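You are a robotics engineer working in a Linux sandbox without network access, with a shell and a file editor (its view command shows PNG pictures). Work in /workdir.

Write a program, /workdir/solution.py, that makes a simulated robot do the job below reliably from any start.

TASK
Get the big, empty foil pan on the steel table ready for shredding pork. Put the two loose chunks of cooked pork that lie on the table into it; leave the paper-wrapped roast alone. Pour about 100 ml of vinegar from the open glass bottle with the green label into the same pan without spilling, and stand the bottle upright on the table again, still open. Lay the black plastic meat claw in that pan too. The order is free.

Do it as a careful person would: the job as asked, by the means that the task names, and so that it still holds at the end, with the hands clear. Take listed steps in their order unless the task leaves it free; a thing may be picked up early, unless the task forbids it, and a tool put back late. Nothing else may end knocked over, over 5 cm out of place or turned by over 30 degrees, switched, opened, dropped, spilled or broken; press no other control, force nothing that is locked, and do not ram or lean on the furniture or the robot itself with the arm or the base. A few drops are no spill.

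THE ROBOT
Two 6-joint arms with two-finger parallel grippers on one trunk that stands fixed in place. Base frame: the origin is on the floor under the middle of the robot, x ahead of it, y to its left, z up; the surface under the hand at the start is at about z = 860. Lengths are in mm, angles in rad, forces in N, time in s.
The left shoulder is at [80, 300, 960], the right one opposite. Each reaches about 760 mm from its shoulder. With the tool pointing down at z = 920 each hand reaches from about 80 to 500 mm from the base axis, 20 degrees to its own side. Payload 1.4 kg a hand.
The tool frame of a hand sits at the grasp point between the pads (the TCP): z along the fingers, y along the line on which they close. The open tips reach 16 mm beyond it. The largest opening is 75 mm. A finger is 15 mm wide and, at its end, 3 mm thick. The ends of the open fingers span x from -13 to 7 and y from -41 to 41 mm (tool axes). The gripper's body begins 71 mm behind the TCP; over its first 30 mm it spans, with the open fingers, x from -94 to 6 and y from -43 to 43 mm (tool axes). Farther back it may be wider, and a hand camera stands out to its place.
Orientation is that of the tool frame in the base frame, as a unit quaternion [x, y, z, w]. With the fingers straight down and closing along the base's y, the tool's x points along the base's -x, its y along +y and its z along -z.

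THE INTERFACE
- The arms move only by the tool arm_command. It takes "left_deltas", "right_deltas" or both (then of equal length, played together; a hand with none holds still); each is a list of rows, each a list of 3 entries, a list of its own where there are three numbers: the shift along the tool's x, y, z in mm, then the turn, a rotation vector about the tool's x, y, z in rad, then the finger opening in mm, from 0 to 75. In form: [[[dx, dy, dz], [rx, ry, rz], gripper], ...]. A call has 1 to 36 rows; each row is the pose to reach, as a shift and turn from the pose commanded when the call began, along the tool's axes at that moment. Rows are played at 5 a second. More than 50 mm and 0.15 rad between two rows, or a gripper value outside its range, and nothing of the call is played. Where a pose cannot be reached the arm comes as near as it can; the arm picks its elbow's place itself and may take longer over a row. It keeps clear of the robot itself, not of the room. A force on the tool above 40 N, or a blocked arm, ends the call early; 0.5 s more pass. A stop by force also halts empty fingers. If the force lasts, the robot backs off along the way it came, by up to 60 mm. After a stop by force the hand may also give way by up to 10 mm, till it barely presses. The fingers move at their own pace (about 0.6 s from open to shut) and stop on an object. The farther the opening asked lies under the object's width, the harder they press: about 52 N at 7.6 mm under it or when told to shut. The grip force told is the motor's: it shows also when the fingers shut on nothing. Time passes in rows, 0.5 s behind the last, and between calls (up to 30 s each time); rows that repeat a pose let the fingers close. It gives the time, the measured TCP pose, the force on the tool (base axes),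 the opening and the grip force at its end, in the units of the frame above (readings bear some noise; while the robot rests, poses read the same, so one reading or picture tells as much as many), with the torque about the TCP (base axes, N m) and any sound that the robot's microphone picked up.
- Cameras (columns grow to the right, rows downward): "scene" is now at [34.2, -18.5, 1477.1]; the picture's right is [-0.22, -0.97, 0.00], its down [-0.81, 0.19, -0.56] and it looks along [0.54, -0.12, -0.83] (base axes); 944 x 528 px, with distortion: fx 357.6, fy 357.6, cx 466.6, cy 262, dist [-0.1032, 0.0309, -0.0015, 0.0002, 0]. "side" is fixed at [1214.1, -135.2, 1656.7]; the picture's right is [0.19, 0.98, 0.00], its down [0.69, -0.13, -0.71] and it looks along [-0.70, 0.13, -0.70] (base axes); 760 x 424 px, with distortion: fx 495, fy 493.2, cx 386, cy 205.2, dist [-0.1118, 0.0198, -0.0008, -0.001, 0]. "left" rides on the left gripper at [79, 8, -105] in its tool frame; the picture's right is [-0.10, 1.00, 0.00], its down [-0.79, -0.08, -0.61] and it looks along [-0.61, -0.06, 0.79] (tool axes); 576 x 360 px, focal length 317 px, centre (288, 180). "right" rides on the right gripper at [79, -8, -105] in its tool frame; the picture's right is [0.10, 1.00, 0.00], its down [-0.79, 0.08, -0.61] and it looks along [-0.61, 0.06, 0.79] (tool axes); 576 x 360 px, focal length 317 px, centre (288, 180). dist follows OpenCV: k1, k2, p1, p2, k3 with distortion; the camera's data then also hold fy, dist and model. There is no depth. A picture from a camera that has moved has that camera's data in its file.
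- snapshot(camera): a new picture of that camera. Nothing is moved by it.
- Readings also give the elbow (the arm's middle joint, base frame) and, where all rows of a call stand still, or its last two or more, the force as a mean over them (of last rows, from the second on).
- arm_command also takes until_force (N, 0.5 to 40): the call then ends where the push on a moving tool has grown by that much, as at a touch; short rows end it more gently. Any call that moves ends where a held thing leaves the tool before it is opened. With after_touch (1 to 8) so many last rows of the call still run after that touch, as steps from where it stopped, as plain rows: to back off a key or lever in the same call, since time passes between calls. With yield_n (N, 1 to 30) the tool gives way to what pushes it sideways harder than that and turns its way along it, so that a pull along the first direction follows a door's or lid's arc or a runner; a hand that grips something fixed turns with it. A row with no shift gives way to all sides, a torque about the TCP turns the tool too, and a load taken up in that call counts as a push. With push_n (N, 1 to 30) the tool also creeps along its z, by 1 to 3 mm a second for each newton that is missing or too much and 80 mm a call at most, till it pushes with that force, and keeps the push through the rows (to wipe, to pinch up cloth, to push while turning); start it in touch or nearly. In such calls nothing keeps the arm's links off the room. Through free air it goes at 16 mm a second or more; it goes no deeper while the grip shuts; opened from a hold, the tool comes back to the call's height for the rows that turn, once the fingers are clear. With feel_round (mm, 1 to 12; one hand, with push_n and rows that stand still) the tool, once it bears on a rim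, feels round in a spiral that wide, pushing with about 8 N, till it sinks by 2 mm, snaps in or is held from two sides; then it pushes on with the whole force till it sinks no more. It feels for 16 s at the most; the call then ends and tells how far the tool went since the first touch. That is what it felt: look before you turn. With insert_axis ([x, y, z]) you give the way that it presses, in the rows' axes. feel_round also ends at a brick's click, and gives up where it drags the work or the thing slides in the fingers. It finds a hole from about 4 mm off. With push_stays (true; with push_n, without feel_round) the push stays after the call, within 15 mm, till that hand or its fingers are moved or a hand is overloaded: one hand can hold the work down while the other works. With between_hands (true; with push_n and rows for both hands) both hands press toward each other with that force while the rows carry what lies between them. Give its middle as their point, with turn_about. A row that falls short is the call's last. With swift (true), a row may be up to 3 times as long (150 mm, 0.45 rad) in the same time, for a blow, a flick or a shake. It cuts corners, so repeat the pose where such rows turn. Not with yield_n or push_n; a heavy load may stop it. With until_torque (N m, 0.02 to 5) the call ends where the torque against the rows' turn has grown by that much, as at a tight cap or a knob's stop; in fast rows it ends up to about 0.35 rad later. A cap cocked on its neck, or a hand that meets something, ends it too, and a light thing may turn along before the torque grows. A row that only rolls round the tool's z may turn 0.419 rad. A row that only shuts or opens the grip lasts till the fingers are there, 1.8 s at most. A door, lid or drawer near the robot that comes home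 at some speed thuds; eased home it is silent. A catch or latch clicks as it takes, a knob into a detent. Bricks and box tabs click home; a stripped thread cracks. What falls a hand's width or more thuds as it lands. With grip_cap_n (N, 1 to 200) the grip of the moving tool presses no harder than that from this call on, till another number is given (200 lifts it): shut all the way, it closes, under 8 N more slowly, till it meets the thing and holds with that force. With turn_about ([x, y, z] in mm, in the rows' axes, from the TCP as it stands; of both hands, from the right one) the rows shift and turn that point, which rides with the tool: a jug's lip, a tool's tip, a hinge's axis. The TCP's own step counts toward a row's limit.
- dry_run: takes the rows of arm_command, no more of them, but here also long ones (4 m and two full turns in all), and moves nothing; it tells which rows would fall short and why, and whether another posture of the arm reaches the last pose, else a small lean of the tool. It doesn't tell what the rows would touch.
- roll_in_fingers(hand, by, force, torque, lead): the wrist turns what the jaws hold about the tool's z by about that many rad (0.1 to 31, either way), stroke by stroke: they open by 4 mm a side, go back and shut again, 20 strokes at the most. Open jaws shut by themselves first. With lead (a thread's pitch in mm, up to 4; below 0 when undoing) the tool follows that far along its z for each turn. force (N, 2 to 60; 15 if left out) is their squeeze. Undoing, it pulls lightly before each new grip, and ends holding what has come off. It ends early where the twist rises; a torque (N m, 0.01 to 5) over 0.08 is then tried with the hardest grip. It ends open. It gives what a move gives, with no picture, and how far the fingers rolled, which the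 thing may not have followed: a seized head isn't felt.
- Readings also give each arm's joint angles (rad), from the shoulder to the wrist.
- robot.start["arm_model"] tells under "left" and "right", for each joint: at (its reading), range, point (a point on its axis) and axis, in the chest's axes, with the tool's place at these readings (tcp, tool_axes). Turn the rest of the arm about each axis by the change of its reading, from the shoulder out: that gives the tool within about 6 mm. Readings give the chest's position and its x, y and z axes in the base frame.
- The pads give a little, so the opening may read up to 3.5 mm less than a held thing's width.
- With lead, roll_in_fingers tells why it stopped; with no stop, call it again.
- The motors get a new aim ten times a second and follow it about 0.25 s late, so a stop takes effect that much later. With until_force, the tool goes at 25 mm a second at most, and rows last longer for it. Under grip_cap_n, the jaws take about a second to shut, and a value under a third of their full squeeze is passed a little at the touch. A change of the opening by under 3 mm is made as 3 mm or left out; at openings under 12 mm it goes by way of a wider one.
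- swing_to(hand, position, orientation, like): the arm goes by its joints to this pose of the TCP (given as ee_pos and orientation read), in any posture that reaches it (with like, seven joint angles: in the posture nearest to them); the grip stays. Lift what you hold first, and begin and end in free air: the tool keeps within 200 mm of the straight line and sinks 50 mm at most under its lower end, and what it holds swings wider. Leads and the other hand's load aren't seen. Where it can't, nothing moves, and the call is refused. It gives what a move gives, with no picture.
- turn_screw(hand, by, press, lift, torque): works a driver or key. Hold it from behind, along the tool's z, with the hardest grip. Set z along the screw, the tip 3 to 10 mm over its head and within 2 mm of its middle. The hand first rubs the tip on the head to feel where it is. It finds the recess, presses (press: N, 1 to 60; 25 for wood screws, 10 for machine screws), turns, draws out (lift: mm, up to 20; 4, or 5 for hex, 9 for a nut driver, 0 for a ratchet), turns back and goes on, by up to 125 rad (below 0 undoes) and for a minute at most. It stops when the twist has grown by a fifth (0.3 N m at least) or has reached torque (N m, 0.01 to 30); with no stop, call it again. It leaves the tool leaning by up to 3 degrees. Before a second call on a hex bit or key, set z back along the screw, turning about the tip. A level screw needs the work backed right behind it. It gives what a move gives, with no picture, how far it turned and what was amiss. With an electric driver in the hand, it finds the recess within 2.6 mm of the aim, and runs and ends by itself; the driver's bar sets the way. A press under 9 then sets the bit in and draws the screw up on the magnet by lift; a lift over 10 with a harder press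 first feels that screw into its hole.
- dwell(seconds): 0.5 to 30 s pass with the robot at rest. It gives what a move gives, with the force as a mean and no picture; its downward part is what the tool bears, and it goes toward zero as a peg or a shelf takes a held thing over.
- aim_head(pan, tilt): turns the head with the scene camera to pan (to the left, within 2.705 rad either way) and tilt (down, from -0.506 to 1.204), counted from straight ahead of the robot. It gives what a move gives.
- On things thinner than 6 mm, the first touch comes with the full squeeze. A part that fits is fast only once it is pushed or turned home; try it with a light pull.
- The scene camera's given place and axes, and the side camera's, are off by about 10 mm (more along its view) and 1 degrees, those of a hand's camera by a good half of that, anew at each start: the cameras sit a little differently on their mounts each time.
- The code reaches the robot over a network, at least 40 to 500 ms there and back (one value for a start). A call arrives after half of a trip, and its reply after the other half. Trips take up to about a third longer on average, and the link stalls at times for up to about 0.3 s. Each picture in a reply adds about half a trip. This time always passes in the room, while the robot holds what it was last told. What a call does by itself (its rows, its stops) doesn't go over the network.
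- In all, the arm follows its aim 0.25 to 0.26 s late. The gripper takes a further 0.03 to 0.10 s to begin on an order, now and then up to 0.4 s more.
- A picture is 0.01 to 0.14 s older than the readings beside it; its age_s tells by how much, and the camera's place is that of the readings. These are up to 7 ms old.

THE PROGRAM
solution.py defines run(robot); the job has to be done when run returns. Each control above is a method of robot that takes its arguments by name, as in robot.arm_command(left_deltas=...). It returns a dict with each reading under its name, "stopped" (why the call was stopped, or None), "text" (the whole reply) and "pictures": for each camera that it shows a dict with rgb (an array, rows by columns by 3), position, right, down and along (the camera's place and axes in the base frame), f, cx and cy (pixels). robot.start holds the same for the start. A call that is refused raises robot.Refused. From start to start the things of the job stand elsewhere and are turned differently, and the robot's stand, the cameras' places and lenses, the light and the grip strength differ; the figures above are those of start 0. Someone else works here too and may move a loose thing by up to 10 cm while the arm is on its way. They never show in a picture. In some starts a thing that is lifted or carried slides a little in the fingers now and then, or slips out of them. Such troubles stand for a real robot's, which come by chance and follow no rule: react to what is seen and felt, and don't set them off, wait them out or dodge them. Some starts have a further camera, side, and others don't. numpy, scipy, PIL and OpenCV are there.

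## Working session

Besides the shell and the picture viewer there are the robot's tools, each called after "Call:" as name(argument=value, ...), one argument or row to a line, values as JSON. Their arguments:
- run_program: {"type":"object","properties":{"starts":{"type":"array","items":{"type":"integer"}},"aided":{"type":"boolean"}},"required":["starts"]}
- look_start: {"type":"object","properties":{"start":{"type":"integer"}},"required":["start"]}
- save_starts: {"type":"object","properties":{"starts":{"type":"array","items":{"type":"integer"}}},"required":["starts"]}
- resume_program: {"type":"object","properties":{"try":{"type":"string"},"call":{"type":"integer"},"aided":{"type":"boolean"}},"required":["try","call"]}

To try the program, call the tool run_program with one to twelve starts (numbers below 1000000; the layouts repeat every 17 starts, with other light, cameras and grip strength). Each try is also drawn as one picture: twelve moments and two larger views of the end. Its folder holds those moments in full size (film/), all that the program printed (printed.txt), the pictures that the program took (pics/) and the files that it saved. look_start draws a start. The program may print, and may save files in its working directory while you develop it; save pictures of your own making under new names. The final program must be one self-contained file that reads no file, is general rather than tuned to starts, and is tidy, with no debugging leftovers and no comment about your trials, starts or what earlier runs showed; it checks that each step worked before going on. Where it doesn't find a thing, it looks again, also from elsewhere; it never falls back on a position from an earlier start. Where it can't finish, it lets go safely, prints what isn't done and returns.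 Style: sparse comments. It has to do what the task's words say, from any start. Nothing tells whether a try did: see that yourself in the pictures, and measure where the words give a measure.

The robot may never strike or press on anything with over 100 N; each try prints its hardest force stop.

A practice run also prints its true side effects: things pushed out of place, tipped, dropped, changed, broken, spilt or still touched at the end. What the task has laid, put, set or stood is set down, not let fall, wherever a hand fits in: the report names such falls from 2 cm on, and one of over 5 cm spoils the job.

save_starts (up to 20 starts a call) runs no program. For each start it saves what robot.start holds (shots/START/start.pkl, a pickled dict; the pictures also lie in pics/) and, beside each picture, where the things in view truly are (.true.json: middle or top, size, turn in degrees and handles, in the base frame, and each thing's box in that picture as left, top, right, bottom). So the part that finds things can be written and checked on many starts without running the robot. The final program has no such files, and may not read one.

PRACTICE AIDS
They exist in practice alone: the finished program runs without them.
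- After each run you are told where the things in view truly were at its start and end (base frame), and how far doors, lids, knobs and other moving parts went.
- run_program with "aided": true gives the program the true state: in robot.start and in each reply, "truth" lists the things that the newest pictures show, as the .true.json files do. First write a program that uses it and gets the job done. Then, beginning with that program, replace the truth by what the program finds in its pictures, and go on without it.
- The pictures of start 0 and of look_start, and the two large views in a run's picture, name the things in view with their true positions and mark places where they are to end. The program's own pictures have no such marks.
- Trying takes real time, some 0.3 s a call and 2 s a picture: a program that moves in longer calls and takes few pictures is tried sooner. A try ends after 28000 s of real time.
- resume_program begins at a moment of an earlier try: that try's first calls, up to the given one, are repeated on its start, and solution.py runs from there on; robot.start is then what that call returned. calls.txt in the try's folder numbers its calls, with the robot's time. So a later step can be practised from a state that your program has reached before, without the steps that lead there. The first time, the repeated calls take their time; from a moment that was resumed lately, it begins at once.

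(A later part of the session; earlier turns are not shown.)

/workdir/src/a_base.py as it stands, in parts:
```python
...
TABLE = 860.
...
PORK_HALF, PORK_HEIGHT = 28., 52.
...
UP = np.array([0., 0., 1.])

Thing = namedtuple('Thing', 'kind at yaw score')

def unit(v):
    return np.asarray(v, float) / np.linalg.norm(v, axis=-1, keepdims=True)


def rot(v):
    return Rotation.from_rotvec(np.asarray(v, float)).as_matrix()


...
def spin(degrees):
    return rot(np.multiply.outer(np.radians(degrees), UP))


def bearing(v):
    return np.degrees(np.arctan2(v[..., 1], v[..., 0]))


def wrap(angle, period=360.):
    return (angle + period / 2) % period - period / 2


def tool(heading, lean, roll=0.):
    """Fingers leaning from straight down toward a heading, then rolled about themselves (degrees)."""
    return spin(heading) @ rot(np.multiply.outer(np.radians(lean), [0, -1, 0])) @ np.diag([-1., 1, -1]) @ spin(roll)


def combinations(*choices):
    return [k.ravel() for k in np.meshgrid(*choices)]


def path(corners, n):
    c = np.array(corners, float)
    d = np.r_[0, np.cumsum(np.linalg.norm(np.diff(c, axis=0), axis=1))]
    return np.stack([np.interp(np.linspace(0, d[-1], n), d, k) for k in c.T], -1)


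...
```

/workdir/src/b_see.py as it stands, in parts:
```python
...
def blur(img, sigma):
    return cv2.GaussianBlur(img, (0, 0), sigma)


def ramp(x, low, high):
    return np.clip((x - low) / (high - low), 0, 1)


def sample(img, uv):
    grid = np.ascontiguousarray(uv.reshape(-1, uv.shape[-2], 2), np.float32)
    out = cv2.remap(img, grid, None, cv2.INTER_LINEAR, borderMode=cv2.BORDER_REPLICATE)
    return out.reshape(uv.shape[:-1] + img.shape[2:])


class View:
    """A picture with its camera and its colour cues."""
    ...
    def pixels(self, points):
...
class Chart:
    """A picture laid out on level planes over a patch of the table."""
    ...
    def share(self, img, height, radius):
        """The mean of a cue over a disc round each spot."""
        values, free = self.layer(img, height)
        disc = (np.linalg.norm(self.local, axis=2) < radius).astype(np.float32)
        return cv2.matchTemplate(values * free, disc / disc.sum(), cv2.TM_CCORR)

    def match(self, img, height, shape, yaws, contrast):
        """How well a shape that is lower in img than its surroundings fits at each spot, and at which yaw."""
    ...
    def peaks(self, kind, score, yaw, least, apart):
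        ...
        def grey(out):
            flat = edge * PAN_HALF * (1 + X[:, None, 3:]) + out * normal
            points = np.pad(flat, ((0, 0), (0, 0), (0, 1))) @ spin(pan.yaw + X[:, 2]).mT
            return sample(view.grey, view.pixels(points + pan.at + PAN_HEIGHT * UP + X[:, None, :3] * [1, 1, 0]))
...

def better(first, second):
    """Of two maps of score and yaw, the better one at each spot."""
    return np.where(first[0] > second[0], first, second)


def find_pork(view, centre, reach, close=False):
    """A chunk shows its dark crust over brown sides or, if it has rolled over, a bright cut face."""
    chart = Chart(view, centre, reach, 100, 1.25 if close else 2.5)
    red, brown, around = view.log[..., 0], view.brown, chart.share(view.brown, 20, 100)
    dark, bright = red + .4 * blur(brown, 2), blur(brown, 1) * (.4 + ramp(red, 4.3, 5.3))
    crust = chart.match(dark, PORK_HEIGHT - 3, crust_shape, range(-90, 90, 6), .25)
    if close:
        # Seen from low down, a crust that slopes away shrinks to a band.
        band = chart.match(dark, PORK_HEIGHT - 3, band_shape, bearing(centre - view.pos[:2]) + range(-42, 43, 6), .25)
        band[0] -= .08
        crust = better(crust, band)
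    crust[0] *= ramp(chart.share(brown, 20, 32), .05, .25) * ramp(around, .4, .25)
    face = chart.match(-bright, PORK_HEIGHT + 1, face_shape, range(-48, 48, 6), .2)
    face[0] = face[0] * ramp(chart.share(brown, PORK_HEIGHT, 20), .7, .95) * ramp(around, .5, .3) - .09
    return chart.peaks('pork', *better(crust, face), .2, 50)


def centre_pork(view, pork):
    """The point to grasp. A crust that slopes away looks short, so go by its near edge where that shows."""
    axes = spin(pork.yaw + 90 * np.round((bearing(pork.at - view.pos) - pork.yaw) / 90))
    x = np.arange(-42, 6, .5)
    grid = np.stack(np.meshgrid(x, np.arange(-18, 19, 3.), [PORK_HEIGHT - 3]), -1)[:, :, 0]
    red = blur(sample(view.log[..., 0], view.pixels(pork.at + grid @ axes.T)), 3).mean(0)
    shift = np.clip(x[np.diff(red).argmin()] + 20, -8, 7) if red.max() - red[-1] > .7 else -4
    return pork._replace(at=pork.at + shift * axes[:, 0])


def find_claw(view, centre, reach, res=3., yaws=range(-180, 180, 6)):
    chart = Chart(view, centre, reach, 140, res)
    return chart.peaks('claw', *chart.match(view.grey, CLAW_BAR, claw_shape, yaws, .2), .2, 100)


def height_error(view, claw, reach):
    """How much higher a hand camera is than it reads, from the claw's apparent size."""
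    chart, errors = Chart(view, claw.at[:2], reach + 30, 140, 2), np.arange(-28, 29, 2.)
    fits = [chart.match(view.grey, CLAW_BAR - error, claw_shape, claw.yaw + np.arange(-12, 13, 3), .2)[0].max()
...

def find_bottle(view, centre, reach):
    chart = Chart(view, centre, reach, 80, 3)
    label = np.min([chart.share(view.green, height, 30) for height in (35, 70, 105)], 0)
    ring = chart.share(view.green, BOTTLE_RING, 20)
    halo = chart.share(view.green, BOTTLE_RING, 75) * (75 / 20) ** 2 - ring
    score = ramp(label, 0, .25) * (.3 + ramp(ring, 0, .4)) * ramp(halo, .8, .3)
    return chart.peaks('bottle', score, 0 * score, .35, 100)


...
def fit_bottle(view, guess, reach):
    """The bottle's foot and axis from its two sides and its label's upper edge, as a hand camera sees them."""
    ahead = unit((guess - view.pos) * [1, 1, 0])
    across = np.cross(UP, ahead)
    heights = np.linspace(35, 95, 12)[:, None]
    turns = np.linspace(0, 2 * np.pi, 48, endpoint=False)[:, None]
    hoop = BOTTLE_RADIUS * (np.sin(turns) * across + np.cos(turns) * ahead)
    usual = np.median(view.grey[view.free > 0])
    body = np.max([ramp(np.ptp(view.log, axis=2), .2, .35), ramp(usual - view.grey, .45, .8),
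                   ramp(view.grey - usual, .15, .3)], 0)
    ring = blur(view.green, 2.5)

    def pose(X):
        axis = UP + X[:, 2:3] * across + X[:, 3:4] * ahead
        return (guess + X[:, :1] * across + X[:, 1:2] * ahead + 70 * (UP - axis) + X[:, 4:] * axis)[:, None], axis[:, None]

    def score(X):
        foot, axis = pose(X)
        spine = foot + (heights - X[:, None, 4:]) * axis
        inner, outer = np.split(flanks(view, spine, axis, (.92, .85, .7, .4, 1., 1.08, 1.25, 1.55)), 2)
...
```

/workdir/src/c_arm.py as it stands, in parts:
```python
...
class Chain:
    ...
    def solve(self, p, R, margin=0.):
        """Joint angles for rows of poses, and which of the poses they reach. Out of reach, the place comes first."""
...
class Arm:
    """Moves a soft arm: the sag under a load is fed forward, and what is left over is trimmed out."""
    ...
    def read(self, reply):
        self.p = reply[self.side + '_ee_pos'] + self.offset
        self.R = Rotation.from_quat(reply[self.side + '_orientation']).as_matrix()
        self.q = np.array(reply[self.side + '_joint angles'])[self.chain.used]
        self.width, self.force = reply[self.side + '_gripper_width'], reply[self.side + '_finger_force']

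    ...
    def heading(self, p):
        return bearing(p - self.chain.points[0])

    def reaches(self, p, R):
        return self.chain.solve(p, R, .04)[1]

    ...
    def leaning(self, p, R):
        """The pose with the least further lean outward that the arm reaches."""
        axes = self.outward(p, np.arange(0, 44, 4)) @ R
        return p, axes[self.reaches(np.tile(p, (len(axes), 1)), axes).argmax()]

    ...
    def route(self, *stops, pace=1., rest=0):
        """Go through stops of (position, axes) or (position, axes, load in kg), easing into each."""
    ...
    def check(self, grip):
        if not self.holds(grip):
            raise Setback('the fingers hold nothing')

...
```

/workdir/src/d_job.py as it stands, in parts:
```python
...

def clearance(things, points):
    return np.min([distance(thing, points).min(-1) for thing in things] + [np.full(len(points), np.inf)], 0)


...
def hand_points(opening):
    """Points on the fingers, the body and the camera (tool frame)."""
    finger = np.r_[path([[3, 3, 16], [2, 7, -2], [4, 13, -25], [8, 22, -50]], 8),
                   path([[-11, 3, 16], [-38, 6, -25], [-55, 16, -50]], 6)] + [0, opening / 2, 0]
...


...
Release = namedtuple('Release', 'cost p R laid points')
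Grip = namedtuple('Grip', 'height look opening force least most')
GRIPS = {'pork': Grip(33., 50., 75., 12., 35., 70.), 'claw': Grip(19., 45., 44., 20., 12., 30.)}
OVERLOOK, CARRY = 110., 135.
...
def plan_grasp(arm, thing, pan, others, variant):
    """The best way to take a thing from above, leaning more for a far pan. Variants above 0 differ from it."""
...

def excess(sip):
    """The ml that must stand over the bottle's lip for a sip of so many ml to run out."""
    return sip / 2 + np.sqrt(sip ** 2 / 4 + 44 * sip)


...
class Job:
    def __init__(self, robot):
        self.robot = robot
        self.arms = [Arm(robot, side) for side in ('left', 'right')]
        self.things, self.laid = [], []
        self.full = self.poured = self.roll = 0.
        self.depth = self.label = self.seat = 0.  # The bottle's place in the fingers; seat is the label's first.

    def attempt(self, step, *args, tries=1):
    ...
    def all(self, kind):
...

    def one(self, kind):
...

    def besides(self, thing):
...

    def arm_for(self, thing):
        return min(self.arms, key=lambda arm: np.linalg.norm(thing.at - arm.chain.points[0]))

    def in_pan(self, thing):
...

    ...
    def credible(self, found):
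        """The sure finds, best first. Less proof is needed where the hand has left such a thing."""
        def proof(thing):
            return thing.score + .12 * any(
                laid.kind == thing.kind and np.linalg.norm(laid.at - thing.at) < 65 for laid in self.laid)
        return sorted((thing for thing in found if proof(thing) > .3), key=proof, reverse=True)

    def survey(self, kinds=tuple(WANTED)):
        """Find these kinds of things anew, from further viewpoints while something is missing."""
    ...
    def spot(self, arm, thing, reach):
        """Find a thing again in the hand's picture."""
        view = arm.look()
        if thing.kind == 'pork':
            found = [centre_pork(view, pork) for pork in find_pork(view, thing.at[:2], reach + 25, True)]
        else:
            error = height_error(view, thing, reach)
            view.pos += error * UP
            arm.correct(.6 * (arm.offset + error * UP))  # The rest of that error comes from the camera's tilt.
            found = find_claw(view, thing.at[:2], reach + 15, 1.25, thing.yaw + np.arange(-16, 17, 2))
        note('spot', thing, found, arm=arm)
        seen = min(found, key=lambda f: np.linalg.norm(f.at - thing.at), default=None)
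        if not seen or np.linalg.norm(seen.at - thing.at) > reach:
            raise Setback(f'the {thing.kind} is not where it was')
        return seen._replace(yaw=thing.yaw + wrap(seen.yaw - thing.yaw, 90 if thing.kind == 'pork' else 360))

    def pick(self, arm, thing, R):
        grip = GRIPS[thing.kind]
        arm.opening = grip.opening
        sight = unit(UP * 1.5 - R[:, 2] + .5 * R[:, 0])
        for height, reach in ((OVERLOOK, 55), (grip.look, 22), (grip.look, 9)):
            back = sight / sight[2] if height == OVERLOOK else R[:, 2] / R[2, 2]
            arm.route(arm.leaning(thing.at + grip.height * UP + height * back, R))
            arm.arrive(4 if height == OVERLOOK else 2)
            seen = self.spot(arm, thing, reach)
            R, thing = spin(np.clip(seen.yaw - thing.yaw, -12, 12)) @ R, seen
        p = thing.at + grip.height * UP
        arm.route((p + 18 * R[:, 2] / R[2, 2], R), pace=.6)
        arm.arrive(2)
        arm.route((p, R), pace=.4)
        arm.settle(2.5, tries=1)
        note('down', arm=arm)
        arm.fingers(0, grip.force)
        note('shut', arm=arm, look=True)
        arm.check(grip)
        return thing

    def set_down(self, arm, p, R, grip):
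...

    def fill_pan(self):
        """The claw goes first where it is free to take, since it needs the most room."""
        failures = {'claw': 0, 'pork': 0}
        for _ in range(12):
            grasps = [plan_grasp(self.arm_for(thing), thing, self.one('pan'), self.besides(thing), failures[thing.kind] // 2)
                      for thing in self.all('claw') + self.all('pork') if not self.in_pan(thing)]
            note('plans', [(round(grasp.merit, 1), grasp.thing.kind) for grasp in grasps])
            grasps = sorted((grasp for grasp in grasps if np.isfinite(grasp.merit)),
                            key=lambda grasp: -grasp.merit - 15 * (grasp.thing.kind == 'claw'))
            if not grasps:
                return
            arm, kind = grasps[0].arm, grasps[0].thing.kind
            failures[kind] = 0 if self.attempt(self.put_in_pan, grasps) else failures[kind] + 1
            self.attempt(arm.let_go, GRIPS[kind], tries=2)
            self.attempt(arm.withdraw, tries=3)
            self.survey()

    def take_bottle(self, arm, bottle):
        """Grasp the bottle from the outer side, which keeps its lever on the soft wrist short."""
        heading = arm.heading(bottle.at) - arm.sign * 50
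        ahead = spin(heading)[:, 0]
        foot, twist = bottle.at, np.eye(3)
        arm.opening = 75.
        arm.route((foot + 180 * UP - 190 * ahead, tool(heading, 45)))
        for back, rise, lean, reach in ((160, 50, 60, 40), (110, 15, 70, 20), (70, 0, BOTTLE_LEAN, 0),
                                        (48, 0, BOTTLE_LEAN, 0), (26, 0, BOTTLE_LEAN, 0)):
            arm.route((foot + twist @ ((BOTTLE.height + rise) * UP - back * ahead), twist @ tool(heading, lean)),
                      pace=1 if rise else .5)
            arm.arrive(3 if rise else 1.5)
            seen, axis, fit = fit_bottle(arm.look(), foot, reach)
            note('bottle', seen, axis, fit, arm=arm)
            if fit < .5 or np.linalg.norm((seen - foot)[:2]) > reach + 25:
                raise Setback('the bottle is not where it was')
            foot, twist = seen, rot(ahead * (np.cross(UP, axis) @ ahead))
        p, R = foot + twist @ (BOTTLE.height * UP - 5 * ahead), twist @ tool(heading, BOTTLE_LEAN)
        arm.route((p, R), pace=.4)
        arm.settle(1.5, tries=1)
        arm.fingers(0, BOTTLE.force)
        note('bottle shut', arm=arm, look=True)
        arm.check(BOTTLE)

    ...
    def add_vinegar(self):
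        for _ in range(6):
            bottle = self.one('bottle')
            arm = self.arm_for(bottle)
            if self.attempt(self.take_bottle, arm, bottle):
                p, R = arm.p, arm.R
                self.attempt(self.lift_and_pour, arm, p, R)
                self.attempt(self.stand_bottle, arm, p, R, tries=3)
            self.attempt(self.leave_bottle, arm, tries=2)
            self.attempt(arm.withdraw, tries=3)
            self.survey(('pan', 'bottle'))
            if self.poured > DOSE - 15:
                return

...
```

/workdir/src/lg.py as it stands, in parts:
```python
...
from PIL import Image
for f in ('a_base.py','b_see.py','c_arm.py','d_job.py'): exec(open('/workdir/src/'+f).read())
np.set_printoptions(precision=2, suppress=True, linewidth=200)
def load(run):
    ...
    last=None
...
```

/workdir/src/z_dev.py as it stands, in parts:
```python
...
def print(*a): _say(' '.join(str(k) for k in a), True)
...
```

View /tmp/m.png

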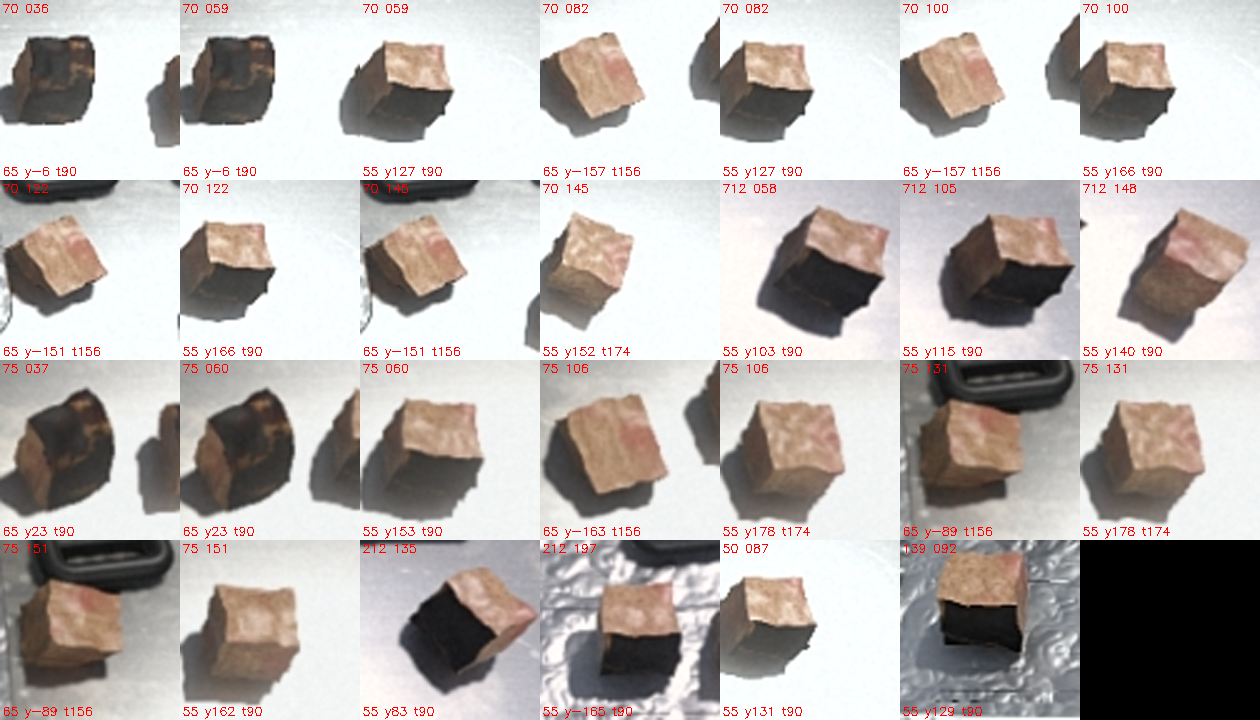

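View /tmp/n.png

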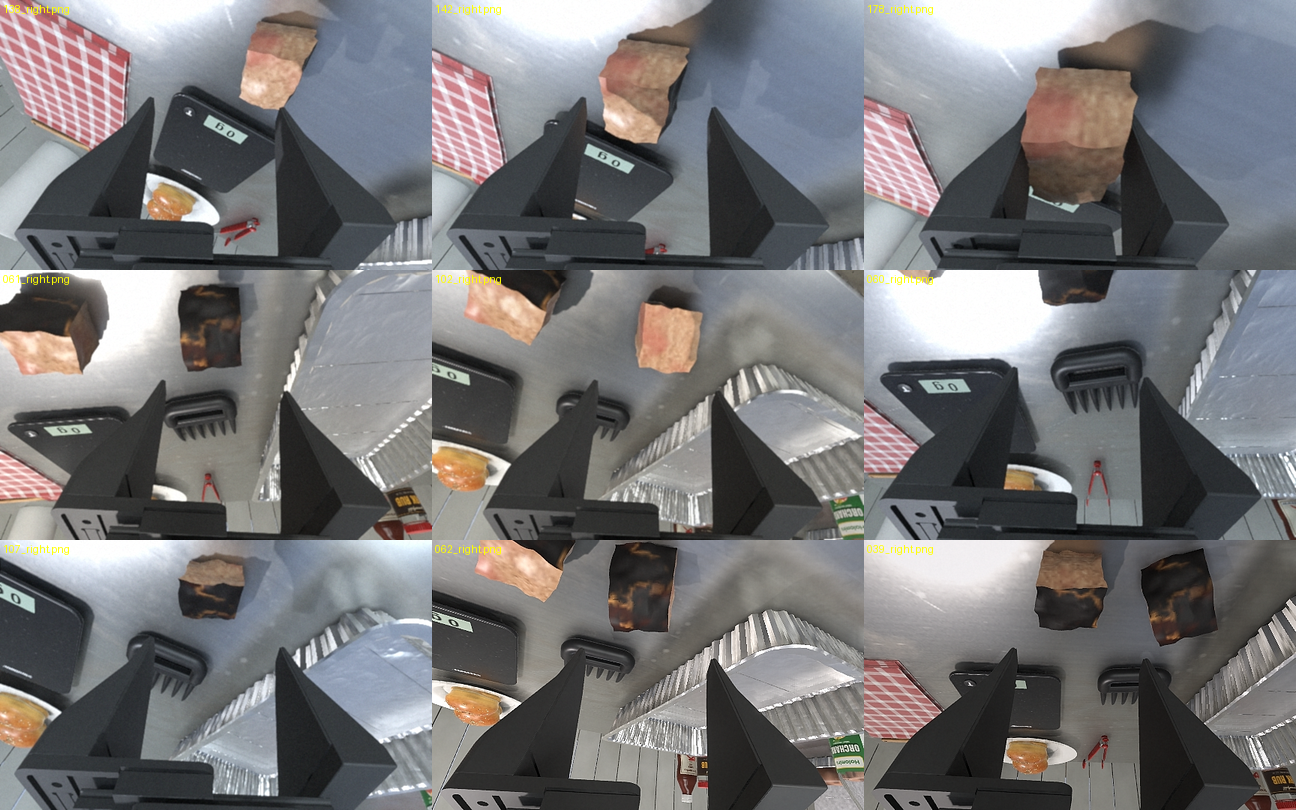

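```bash
cd /workdir/src; cat > t41.py <<'E'
exec(open('lg.py').read())
S=pickle.load(open('../shots/0/start.pkl','rb'))
class Rb: start=S
A=Arm(Rb,'right'); print(A.chain.range.T, A.chain.rest)
for x in (340,360,380,400,430,460,500,540):
  s='x%d'%x
  for y in (-300,-450):
    for h in (38,80):
        l=np.arange(-60,70,2.); p=np.tile([x,y,860.+h],(len(l),1)); R=tool(A.heading(p[0]),l)
        ok=A.reaches(p,R); s+='  y%d h%d: %d..%d'%(y,h,l[ok].min(),l[ok].max())
  print(s)
# sideways
for x in (360,400,440):
  for yaw in (-90,-60,60,90):
    l=np.arange(-60,70,2.); p=np.tile([x,-300,900.],(len(l),1)); ok=A.reaches(p,tool(yaw,l)); print(x,yaw,l[ok].min(),l[ok].max())
E
python t41.py
```

```text
[[-2.58 -1.54  0.34 -1.54  0.03 -2.06]
 [ 3.02  2.06  3.05  1.54  3.11  2.06]] [ 0.    0.14  2.07  0.93  1.56 -0.  ]
x340  y-300 h38: -26..50  y-300 h80: -16..58  y-450 h38: -20..56  y-450 h80: -12..64
x360  y-300 h38: -22..54  y-300 h80: -14..60  y-450 h38: -18..60  y-450 h80: -10..66
x380  y-300 h38: -20..56  y-300 h80: -12..64  y-450 h38: -14..64  y-450 h80: -8..68
x400  y-300 h38: -16..60  y-300 h80: -10..66  y-450 h38: -12..68  y-450 h80: -6..68
x430  y-300 h38: -12..68  y-300 h80: -6..68  y-450 h38: -8..68  y-450 h80: -2..68
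x460  y-300 h38: -8..68  y-300 h80: -2..68  y-450 h38: -4..68  y-450 h80: 2..68
x500  y-300 h38: 0..68  y-300 h80: 4..68  y-450 h38: 4..68  y-450 h80: 10..68
x540  y-300 h38: 8..68  y-300 h80: 12..68  y-450 h38: 14..68  y-450 h80: 18..68
360 -90 -60.0 48.0
360 -60 -38.0 68.0
360 60 -38.0 68.0
360 90 -60.0 48.0
400 -90 -60.0 50.0
400 -60 -32.0 68.0
400 60 -32.0 68.0
400 90 -60.0 50.0
440 -90 -60.0 54.0
440 -60 -24.0 68.0
440 60 -24.0 68.0
440 90 -60.0 54.0
```

```bash
cd /workdir/src; python - <<'E'
s=open('a_base.py').read()
s=s.replace("Thing = namedtuple('Thing', 'kind at yaw score')","# For a chunk that has rolled over, crust is the bearing that its crust faces.\nThing = namedtuple('Thing', 'kind at yaw score crust', defaults=[None])")
open('a_base.py','w').write(s)
s=open('b_see.py').read()
a=s.index("def better(first"); b=s.index("def centre_pork")
s=s[:a]+'''def better(first, second):
    """Of two maps of score and yaw, the better one at each spot."""
    return np.where(first[0] > second[0], first, second)


def crust_fit(chart, close):
    """The map of upright chunks: a dark crust over brown sides."""
    brown = chart.view.brown
    dark = chart.view.log[..., 0] + .4 * blur(brown, 2)
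    fit = chart.match(dark, PORK_HEIGHT - 3, crust_shape, range(-90, 90, 6), .25)
    if close:
        # Seen from low down, a crust that slopes away shrinks to a band.
        sight = bearing(chart.spots.mean((0, 1)) - chart.view.pos[:2])
        band = chart.match(dark, PORK_HEIGHT - 3, band_shape, sight + range(-42, 43, 6), .25)
        band[0] -= .08
        fit = better(fit, band)
    fit[0] *= ramp(chart.share(brown, 20, 32), .05, .25) * ramp(chart.share(brown, 20, 100), .4, .25)
    return fit


def face_fit(chart, close):
    """The map of chunks that have rolled over: a brown cut face on top, bright unless the hand shades it."""
    brown = chart.view.brown
    bright = blur(brown, 1) * (1 if close else .4 + ramp(chart.view.log[..., 0], 4.3, 5.3))
    fit = chart.match(-bright, PORK_HEIGHT + 1, face_shape, range(-48, 48, 6), .2)
    fit[0] *= ramp(chart.share(brown, PORK_HEIGHT, 20), .7, .95) * ramp(chart.share(brown, 20, 100), .5, .3)
    return fit


def crust_side(view, pork):
    """The bearing of a rolled chunk's black side or, if none shows, of the side that faces away."""
    sides = pork.yaw + np.arange(0, 360, 90)
    patch = np.c_[tuple(combinations([PORK_HALF], np.linspace(-15, 15, 6), np.linspace(18, 42, 6)))]
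    brown = sample(view.brown, view.pixels(pork.at + patch @ spin(sides).mT)).mean(1)
    facing = spin(sides)[..., 0] @ unit(view.pos - pork.at)
    note('sides', sides, brown, facing)
    return sides[np.argmax(np.where(facing > .12, 1 - brown, .45 - .1 * facing))]


def find_pork(view, centre, reach):
    chart = Chart(view, centre, reach, 100, 2.5)
    upright, rolled = crust_fit(chart, False), face_fit(chart, False)
    rolled[0] -= .09
    found = chart.peaks('pork', *better(upright, rolled), .2, 50)
    return [pork._replace(crust=crust_side(view, pork)) if pork.score in rolled[0] else pork for pork in found]


def refind_pork(view, pork, reach):
    """Chunks like this one and near it, in a hand's picture."""
    chart = Chart(view, pork.at[:2], reach, 100, 1.25)
    if pork.crust is not None:
        return chart.peaks('pork', *face_fit(chart, True), .2, 50)
    return [centre_pork(view, seen) for seen in chart.peaks('pork', *crust_fit(chart, True), .2, 50)]


'''+s[b:]
s=s.replace('''def find_bottle(view, centre, reach):
    chart = Chart(view, centre, reach, 80, 3)
''','''def opaque(view, usual):
    """What stands out from a steel top or a pale wall of the usual grey."""
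    return np.max([ramp(np.ptp(view.log, axis=2), .2, .35), ramp(usual - view.grey, .45, .8),
                   ramp(view.grey - usual, .15, .3)], 0)


def find_bottle(view, centre, reach):
    """A green label on a tall body, under a lone green ring."""
    chart = Chart(view, centre, reach, 80, 3)
    solid = opaque(view, blur(view.grey, 25))
    body = np.min([chart.share(solid, height, 26) for height in (10, 55, 100)], 0)
''')
s=s.replace("score = ramp(label, 0, .25) * (.3","score = ramp(body, .1, .25) * ramp(label, 0, .25) * (.3")
s=s.replace('''    usual = np.median(view.grey[view.free > 0])
    body = np.max([ramp(np.ptp(view.log, axis=2), .2, .35), ramp(usual - view.grey, .45, .8),
                   ramp(view.grey - usual, .15, .3)], 0)
    ring = blur(view.green, 2.5)
''','''    body, ring = opaque(view, np.median(view.grey[view.free > 0])), blur(view.green, 2.5)
''')
open('b_see.py','w').write(s)
E
cat > t36.py <<'E'
exec(open('lg.py').read())
def note(*a,**k): pass
D=pickle.load(open('/tmp/bv.pkl','rb')); T=[];F=[]
for n,d,b,l in D:
    v=View.__new__(View); v.__dict__=d
    chart = Chart(v, (570,0),(250,600), 80, 3); solid = opaque(v, blur(v.grey, 25))
    body = np.min([chart.share(solid, height, 26) for height in (10, 55, 100)], 0)
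    fs=find_bottle(v,(570,0),(250,600))
    if not fs: print('NONE',n)
    for f in fs:
        i=np.unravel_index(np.linalg.norm(chart.spots-f.at[:2],axis=2).argmin(),chart.spots.shape[:2])
        (T if np.linalg.norm(f.at[:2]-b[:2])<60 else F).append((round(float(body[i]),2),round(f.score,2),n))
    if '63' in n or '12#8' in n:
        i=np.unravel_index(np.linalg.norm(chart.spots-(fs[0].at[:2]-[150,52]),axis=2).argmin(),chart.spots.shape[:2]); print(n,'lid body',body[i[0]-6:i[0]+7,i[1]-6:i[1]+7].max())
print(sorted(T)[:8],sorted(T,key=lambda t:t[1])[:5],F)
E
python t36.py
```

```text
010_start12#8 lid body 0.15094413
014_start12#8 lid body 0.14777377
015_start12#8 lid body 0.15027434
017_start12#8 lid body 0.15027288
017_start12#8 lid body 0.15027288
018_start12#8 lid body 0.15129593
019_start12#8 lid body 0.14812714
021_start63#8 lid body 0.13471898
021_start63#191 lid body 0.13519923
[(0.37, 0.51, '021_start63#191'), (0.37, 0.51, '021_start63#8'), (0.38, 0.71, '021_start200#8'), (0.44, 0.82, '021_start203#192'), (0.45, 0.65, '015_start0#220'), (0.45, 0.68, '018_start0#183'), (0.45, 0.72, '021_start200#171'), (0.47, 0.66, '020_start26#179')] [(0.37, 0.51, '021_start63#8'), (0.37, 0.51, '021_start63#191'), (0.53, 0.64, '017_start0#8'), (0.53, 0.64, '017_start0#8'), (0.45, 0.65, '015_start0#220')] []
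```

```bash
cd /workdir/src; sed -i 's/ramp(body, .1, .25)/ramp(body, .12, .3)/' b_see.py; cat > t42.py <<'E'
exec(open('lg.py').read())
import os,sys
N=[]
def note(*a,**k): N.append(a)
cnt=0; worst=[]
for r in sorted(glob.glob('../runs/0*')):
    if not os.path.exists(r+'/log.pkl') or r[8:11] in('009','010','011','013','014'): continue
    L=load(r); seen=set()
    ov={id(d['shot']) for d in L if d['tag'] in('over','pan')}
    for d in L:
        if d['tag']!='pic' or d['cam']!='scene' or not d['truth'] or id(d) in ov: continue
        T=[t for t in d['truth'] if 'piece' in t['name']]
        key=str([(np.round(np.array(t['centre'])/8),t['tilt']//20) for t in T])
        if key in seen or any(t['centre'][2]>920 for t in T): continue
        seen.add(key)
        v=View(dict(d['pic'],rgb=np.array(Image.open(d['file']).convert('RGB')))); N.clear()
        fs=find_pork(v,(570,0),(250,600)); k=0
        chart=Chart(v,(570,0),(250,600),100,2.5) 
        for f in fs:
            t=min(T,key=lambda t:np.linalg.norm(f.at[:2]-t['centre'][:2])); e=np.linalg.norm(f.at[:2]-t['centre'][:2]); cnt+=1
            if f.crust is not None or t['tilt']>40:
                x=''
                if f.crust is not None: x='sides%s brown%s facing%s'%N[k][1:]; k+=1
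                if f.score>.25: print(r[8:],d['file'][-13:-10],'%d t%d'%(t['size'][0],t['tilt']),'e%.0f s%.2f'%(e,f.score),f.crust,x)
print(cnt)
E
time python t42.py
```

```text
015_start0 087 55 t90 e40 s0.33 174.0 sides[ -6.  84. 174. 264.] brown[0.7  0.41 0.   0.72] facing[-0.5   0.38  0.5  -0.38]
015_start0 134 55 t90 e40 s0.35 174.0 sides[ -6.  84. 174. 264.] brown[0.68 0.4  0.   0.72] facing[-0.5   0.38  0.5  -0.38]
015_start12 126 55 t90 e23 s0.62 126.0 sides[ 36. 126. 216. 306.] brown[0.11 0.   0.47 0.99] facing[-0.01  0.72  0.01 -0.72]
017_start0 035 65 t90 e33 s0.34 None 
017_start0 058 55 t90 e40 s0.36 168.0 sides[-12.  78. 168. 258.] brown[0.92 0.53 0.   0.63] facing[-0.57  0.32  0.57 -0.32]
017_start0 058 65 t90 e32 s0.35 None 
017_start0 081 65 t156 e40 s0.43 192.0 sides[ 12. 102. 192. 282.] brown[1.   0.1  0.06 0.96] facing[-0.41  0.38  0.41 -0.38]
017_start0 081 55 t90 e40 s0.35 168.0 sides[-12.  78. 168. 258.] brown[0.92 0.57 0.   0.63] facing[-0.57  0.32  0.57 -0.32]
017_start0 121 65 t156 e39 s0.37 198.0 sides[ 18. 108. 198. 288.] brown[1.   0.46 0.06 0.95] facing[-0.44  0.42  0.44 -0.42]
017_start0 121 55 t90 e39 s0.35 168.0 sides[-12.  78. 168. 258.] brown[0.94 0.6  0.   0.58] facing[-0.57  0.32  0.57 -0.32]
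017_start0 143 55 t174 e43 s0.43 -30.0 sides[-30.  60. 150. 240.] brown[1.   0.   0.79 0.51] facing[-0.63  0.11  0.63 -0.11]
017_start0 143 65 t156 e39 s0.36 198.0 sides[ 18. 108. 198. 288.] brown[1.   0.5  0.06 0.95] facing[-0.44  0.42  0.44 -0.42]
017_start12 057 55 t90 e23 s0.52 144.0 sides[-36.  54. 144. 234.] brown[0.99 0.08 0.   0.52] facing[-0.69  0.2   0.69 -0.2 ]
017_start12 080 55 t90 e23 s0.52 144.0 sides[-36.  54. 144. 234.] brown[0.99 0.04 0.   0.53] facing[-0.69  0.2   0.69 -0.2 ]
017_start12 104 55 t90 e27 s0.48 174.0 sides[ -6.  84. 174. 264.] brown[0.99 0.98 0.   0.71] facing[-0.52  0.55  0.52 -0.55]
017_start12 148 55 t90 e19 s0.45 48.0 sides[-42.  48. 138. 228.] brown[0.98 0.   1.   0.6 ] facing[-0.7   0.12  0.7  -0.12]
017_start5 036 65 t90 e16 s0.37 None 
017_start5 059 55 t90 e19 s0.44 168.0 sides[-12.  78. 168. 258.] brown[0.99 0.19 0.   0.53] facing[-0.56  0.22  0.56 -0.22]
017_start5 059 65 t90 e16 s0.37 None 
017_start5 082 55 t90 e19 s0.43 168.0 sides[-12.  78. 168. 258.] brown[0.99 0.21 0.   0.53] facing[-0.56  0.22  0.56 -0.22]
017_start5 082 65 t156 e32 s0.43 192.0 sides[ 12. 102. 192. 282.] brown[1.   0.01 0.   0.87] facing[-0.42  0.29  0.42 -0.29]
017_start5 105 65 t156 e32 s0.43 192.0 sides[ 12. 102. 192. 282.] brown[1.   0.01 0.   0.87] facing[-0.42  0.29  0.42 -0.29]
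017_start5 105 55 t174 e20 s0.37 -6.0 sides[ -6.  84. 174. 264.] brown[1.   0.85 0.81 0.91] facing[-0.54  0.27  0.54 -0.27]
017_start5 130 65 t156 e45 s0.38 None 
017_start5 130 55 t174 e20 s0.38 -6.0 sides[ -6.  84. 174. 264.] brown[1.   0.81 0.79 0.9 ] facing[-0.54  0.27  0.54 -0.27]
017_start5 130 65 t156 e24 s0.33 0.0 sides[  0.  90. 180. 270.] brown[1.   1.   0.6  0.79] facing[-0.58  0.15  0.58 -0.15]
017_start5 130 65 t156 e44 s0.29 None 
017_start5 151 55 t90 e21 s0.44 84.0 sides[ -6.  84. 174. 264.] brown[0.99 0.14 0.87 0.91] facing[-0.54  0.28  0.54 -0.28]
017_start5 151 65 t156 e45 s0.38 None 
017_start5 151 65 t156 e24 s0.33 0.0 sides[  0.  90. 180. 270.] brown[1.   1.   0.59 0.79] facing[-0.58  0.15  0.58 -0.15]
017_start5 151 65 t156 e46 s0.29 None 
021_start39 092 55 t90 e34 s0.45 180.0 sides[  0.  90. 180. 270.] brown[1.   0.87 0.   0.98] facing[-0.59 -0.19  0.59  0.19]
021_start39 128 55 t90 e34 s0.45 180.0 sides[  0.  90. 180. 270.] brown[1.   0.88 0.   0.97] facing[-0.59 -0.19  0.59  0.19]
022_start12 135 55 t90 e30 s0.45 108.0 sides[ 18. 108. 198. 288.] brown[0.58 0.   0.97 1.  ] facing[-0.25  0.72  0.25 -0.72]
022_start12 197 55 t90 e7 s0.55 180.0 sides[  0.  90. 180. 270.] brown[1.   0.19 0.   0.71] facing[-0.57  0.1   0.57 -0.1 ]
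255
real	0m34.214s
user	0m34.243s
sys	0m0.754s
```

```bash
cd /workdir/src; python - <<'E'
s=open('b_see.py').read()
s=s.replace("np.argmax(np.where(facing > .12, 1 - brown, .45 - .1 * facing))","np.argmax(np.where(facing > .15, (1 - brown) * ramp(facing, 0, .45), .5 - .1 * facing))")
s=s.replace('''    shift = np.clip(x[np.diff(red).argmin()] + 20, -8, 7) if red.max() - red[-1] > .7 else -4
''','''    shift = np.clip(x[np.diff(red).argmin()] + 15, -9, 2) if red.max() - red[-1] > .7 else -6
''')
open('b_see.py','w').write(s)
E
cat t29.py
```

```text
exec(open('lg.py').read())
from collections import defaultdict
S=pickle.load(open('porks.pkl','rb'))
def fp(view, centre, reach, res, depths):
    chart = Chart(view, centre, reach, 100, res)
    red, around = view.log[..., 0], chart.share(view.brown, 20, 100)
    M=[chart.match(red + .4 * blur(view.brown, 2), PORK_HEIGHT - 3, lambda x,y: box(x,y,k,25,6)<0, range(-90, 90, 6) if k==21 else bearing(centre-view.pos[:2])+np.arange(-42,43,6), 10, .25) for k in depths[:2]]
    if len(M)>1: M[1]=(M[1][0]-depths[2],M[1][1])
    crust=np.max([m[0] for m in M],0); crust_yaw=np.choose(np.argmax([m[0] for m in M],0),[m[1] for m in M])
    crust *= ramp(chart.share(view.brown, 20, 32), .05, .25) * ramp(around, .4, .25)
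    face, face_yaw = chart.match(-blur(view.brown, 1) * (.4 + ramp(red, 4.3, 5.3)), PORK_HEIGHT + 1, face_shape, range(-48, 48, 6), 10, .2)
    face = face * ramp(chart.share(view.brown, PORK_HEIGHT, 20), .7, .95) * ramp(around, .5, .3) - .09
    return chart.peaks('pork', np.maximum(crust, face), np.where(crust > face, crust_yaw, face_yaw), .15, 50)
G=defaultdict(list)
for i,(r,d,th,t) in enumerate(S):
    if np.linalg.norm(t['centre'][:2]-th[1][:2])>40 or i in(26,74,107) or i%2: continue
    v=view_of(d)
    for depths in ((21,13,0),(21,13,.08),(21,15,.05)):
        fs=[centre_pork(v,f) for f in fp(v,th[1][:2],60,1.25,depths)]
        f=min(fs,key=lambda f:np.linalg.norm(f.at[:2]-t['centre'][:2]))
        other=max([0]+[g.score for g in fs if g is not f and np.linalg.norm(g.at-f.at)<70])
        G[t['size'][0],t['tilt']>30,depths].append(np.r_[f.at[:2]-t['centre'][:2],wrap(f.yaw-t['yaw'],90),f.score*100,(f.score-other)*100])
for k in sorted(G,key=str):
    A=np.array(G[k]); print(k,len(A),np.percentile(A,[0,10,50,90,100],axis=0).T.round(0).astype(int).tolist())
```

```bash
cd /workdir/src; python - <<'E'
s=open('d_job.py').read()
s=s.replace('''def excess(sip):''','''def plan_righting(arm, chunk, places, others):
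    """How to take a chunk that has rolled over, and set it down at a free place so that it sinks onto its base."""
    def merit(p, R):
        points = p[:, None] + hand_points(75) @ R.mT
        room = np.minimum(clearance(others, points), 2 * (points[..., 2].min(1) - TABLE))
        q, reached = arm.chain.solve(p, R, .08)
        return np.where(reached & (room > 8), np.minimum(room, 30) - 8 * ramp(np.abs(q[:, -1]), 1.5, 2), -np.inf)

    sense, lean, turn, heading, place = combinations(
        (1, -1), range(-36, 37, 6), (60, 68, 76), range(-180, 180, 20), range(len(places)))
    facing, height = chunk.crust + 90 + 90 * sense, GRIPS['pork'].height
    p, R = np.array(places)[place] + (height + 5) * UP, tool(heading, lean - sense * turn)
    total = merit(np.tile(chunk.at + height * UP, (len(p), 1)), tool(facing, lean)) + merit(p, R)
    total += .6 * turn - .2 * np.abs(lean - 12) - .03 * np.abs(wrap(heading - facing))
    total += np.minimum(clearance(others, p[:, None]), 70)
    i = total.argmax()
    note('righting', total[i], sense[i], facing[i], lean[i], turn[i], heading[i], p[i])
    return Righting(total[i], arm, chunk, facing[i], lean[i], p[i], R[i])


def excess(sip):''')
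s=s.replace('''Grip = namedtuple(''','''Righting = namedtuple('Righting', 'merit arm thing facing lean p R')
Grip = namedtuple(''')
s=s.replace('''        self.things, self.laid = [], []
''','''        self.things, self.laid, self.missed = [], [], []
        self.places = []  # Where the chunks lay at first.
''')
s=s.replace('''    def arm_for(self, thing):''','''    def misses(self, thing):
        return sum(same(thing, missed) for missed in self.missed)

    def arm_for(self, thing):''')
s=s.replace('''def clearance(things''','''def same(thing, other):
    return thing.kind == other.kind and np.linalg.norm(thing.at - other.at) < 65


def clearance(things''')
s=s.replace('''        """The sure finds, best first. Less proof is needed where the hand has left such a thing."""
        def proof(thing):
            return thing.score + .12 * any(
                laid.kind == thing.kind and np.linalg.norm(laid.at - thing.at) < 65 for laid in self.laid)
        return sorted((thing for thing in found if proof(thing) > .3), key=proof, reverse=True)
''','''        """The sure finds, best first. Less proof is needed where the hand has left such a thing."""
        def proof(thing):
            return thing.score + .12 * any(same(thing, laid) for laid in self.laid)
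        return sorted((thing for thing in found if proof(thing) > .3),
                      key=lambda thing: .15 * self.misses(thing) - proof(thing))
''')
s=s.replace('''            found = [centre_pork(view, pork) for pork in find_pork(view, thing.at[:2], reach + 25, True)]
''','''            found = refind_pork(view, thing, reach + 25)
''')
s=s.replace('''        return seen._replace(yaw=thing.yaw + wrap(seen.yaw - thing.yaw, 90 if thing.kind == 'pork' else 360))
''','''        return thing._replace(at=seen.at, yaw=thing.yaw + wrap(seen.yaw - thing.yaw, 90 if thing.kind == 'pork' else 360))
''')
s=s.replace('''    def pick(self, arm, thing, R):
        grip''','''    def pick(self, arm, thing, R, lean=0.):
        """Close in on a thing by sight and grasp it, with so much further lean."""
        grip''')
s=s.replace('''        p = thing.at + grip.height * UP
        arm.route((p + 18''','''        p, R = thing.at + grip.height * UP, R @ rot([0, -np.radians(lean), 0])
        arm.route((p + 18''')
a=s.index("    def fill_pan(self):"); b=s.index("    def take_bottle(")
s=s[:a]+'''    def set_upright(self, righting):
        _, arm, chunk, facing, lean, p, R = righting
        note('pick', chunk)
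        self.pick(arm, chunk, tool(facing, 8), lean - 8)
        self.laid = [laid for laid in self.laid if not same(chunk, laid)]
        arm.route((*arm.leaning(arm.p + CARRY * UP, arm.goal[1]), .15), pace=.3)
        note('lifted', arm=arm, look=True)
        arm.check(GRIPS['pork'])
        self.set_down(arm, p, R, GRIPS['pork'])

    def rightings(self):
        plans = []
        for chunk in self.all('pork'):
            if chunk.crust is not None and self.misses(chunk) < 3:
                others = [other._replace(kind='inner wall') if other.kind == 'pan' and self.in_pan(chunk) else other
                          for other in self.besides(chunk)]
                plans += [plan_righting(arm, chunk, self.places, others) for arm in self.arms]
        return [plan for plan in plans if np.isfinite(plan.merit)]

    def grasps(self):
        """Ways to take what is still outside the pan. The claw goes first if it can, since it needs the most room."""
        plans = [plan_grasp(self.arm_for(thing), thing, self.one('pan'), self.besides(thing), self.misses(thing) // 2)
                 for thing in self.all('claw') + self.all('pork') if not self.in_pan(thing)]
        note('plans', [(round(plan.merit, 1), plan.thing.kind) for plan in plans])
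        return sorted((plan for plan in plans if np.isfinite(plan.merit)),
                      key=lambda plan: 5 * self.misses(plan.thing) - plan.merit - 15 * (plan.thing.kind == 'claw'))

    def fill_pan(self):
        self.places, turns = [chunk.at for chunk in self.all('pork')], 0
        for _ in range(15):
            if turns < 3 and (plans := self.rightings()):
                done = self.attempt(self.set_upright, plans[0])
                turns += done
            elif plans := self.grasps():
                done = self.attempt(self.put_in_pan, plans)
            else:
                return
            _, arm, thing, *_ = plans[0]
            if not done:
                self.missed.append(thing)
            self.attempt(arm.let_go, GRIPS[thing.kind], tries=2)
            self.attempt(arm.withdraw, tries=3)
            self.survey()

'''+s[b:]
s=s.replace('''        heading = arm.heading(bottle.at) - arm.sign * 50
''','''        heading = arm.heading(bottle.at) - arm.sign * (50, 50, 40, 58)[self.misses(bottle) % 4]
''')
s=s.replace('''                self.attempt(self.stand_bottle, arm, p, R, tries=3)
''','''                self.attempt(self.stand_bottle, arm, p, R, tries=3)
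            else:
                self.missed.append(bottle)
''')
open('d_job.py','w').write(s)
E
cat > t43.py <<'E'
exec(open('lg.py').read())
import time,sys
S=pickle.load(open('../shots/0/start.pkl','rb'))
N=[]
def note(*a,**k): N.append(a)
class Rb: start=S
J=Job(Rb); L,Ra=J.arms
print(np.abs(tool(30,8)@rot([0,-np.radians(20),0])-tool(30,28)).max(),np.abs(tool(30,8)@rot([0,np.radians(20),0])-tool(30,28)).max())
for dy in (-100,0,100):
  T=lambda k,x,y,a,c=None,d=dy:Thing(k,np.array([x,y+d,860.]),a,1,c)
  J.places=[T('',436,-260,0).at,T('',432,-380,0).at]
  for x,y in ((390,-380),(480,-470),(350,-300),(490,-50)):
    s=''
    for c in (180,135,90,45,0,-90):
      J.things=[T('pan',630,-10,0),T('pork',436,-260,0) if y<-350 else T('pork',490,40,0),T('pork',x,y,c,c),T('claw',585,-10,8)]
      N.clear(); t=time.time(); P=J.rightings()
      n=N[J.arms.index(P[0].arm)] if P else None
      s+=' | %d: '%c+('%s m%.0f s%d l%d t%d h%d'%(P[0].arm.side[0],n[1],n[2],n[4],n[5],n[6]) if P else 'none')
    print(dy,x,y,s,'%.1f'%(time.time()-t))
E
python t43.py
```

```text
2.220446049250313e-16 0.67738325360365
-100 390 -380  | 180: r m168 s1 l30 t76 h-120 | 135: r m170 s1 l30 t76 h-120 | 90: r m168 s1 l30 t76 h-120 | 45: r m161 s1 l24 t68 h-120 | 0: r m162 s-1 l-6 t60 h0 | -90: r m164 s-1 l-24 t76 h0 0.9
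-100 480 -470  | 180: r m168 s1 l30 t76 h-120 | 135: r m170 s1 l30 t76 h-120 | 90: r m171 s1 l30 t76 h-120 | 45: none | 0: none | -90: none 0.9
-100 350 -300  | 180: r m170 s1 l30 t76 h80 | 135: r m170 s1 l30 t76 h-100 | 90: r m166 s1 l12 t60 h-100 | 45: r m166 s-1 l-24 t76 h40 | 0: r m164 s-1 l-18 t68 h0 | -90: r m166 s-1 l-24 t76 h-80 0.9
-100 490 -50  | 180: none | 135: none | 90: none | 45: none | 0: none | -90: none 1.0
0 390 -380  | 180: r m169 s1 l30 t76 h-100 | 135: r m170 s1 l30 t76 h-100 | 90: r m169 s1 l30 t76 h-100 | 45: r m159 s-1 l-6 t60 h40 | 0: r m162 s-1 l-6 t60 h20 | -90: r m164 s-1 l-24 t76 h0 0.9
0 480 -470  | 180: r m169 s1 l30 t76 h-100 | 135: r m170 s1 l30 t76 h-100 | 90: r m172 s1 l30 t76 h-100 | 45: r m158 s1 l12 t60 h-120 | 0: none | -90: r m154 s1 l12 t60 h-120 1.0
0 350 -300  | 180: r m170 s1 l30 t76 h-80 | 135: r m171 s1 l30 t76 h-80 | 90: r m165 s1 l12 t60 h-100 | 45: r m166 s-1 l-24 t76 h40 | 0: r m164 s-1 l-18 t68 h0 | -90: r m168 s1 l30 t76 h80 0.8
0 490 -50  | 180: none | 135: none | 90: none | 45: none | 0: none | -90: none 0.9
100 390 -380  | 180: r m170 s1 l30 t76 h-80 | 135: r m171 s1 l30 t76 h-80 | 90: r m164 s1 l24 t68 h-100 | 45: r m159 s-1 l-6 t60 h40 | 0: r m161 s-1 l-12 t60 h0 | -90: r m164 s1 l30 t76 h-100 0.7
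100 480 -470  | 180: r m170 s1 l30 t76 h-80 | 135: r m171 s1 l30 t76 h-80 | 90: r m172 s1 l30 t76 h-100 | 45: r m162 s-1 l-6 t60 h40 | 0: none | -90: r m163 s-1 l-24 t76 h20 0.9
100 350 -300  | 180: r m170 s1 l30 t76 h-80 | 135: r m171 s1 l30 t76 h-80 | 90: r m164 s-1 l-24 t76 h80 | 45: r m161 s-1 l-6 t60 h40 | 0: r m164 s-1 l-18 t68 h0 | -90: r m172 s1 l30 t76 h100 0.9
100 490 -50  | 180: none | 135: none | 90: none | 45: none | 0: none | -90: none 0.9
```

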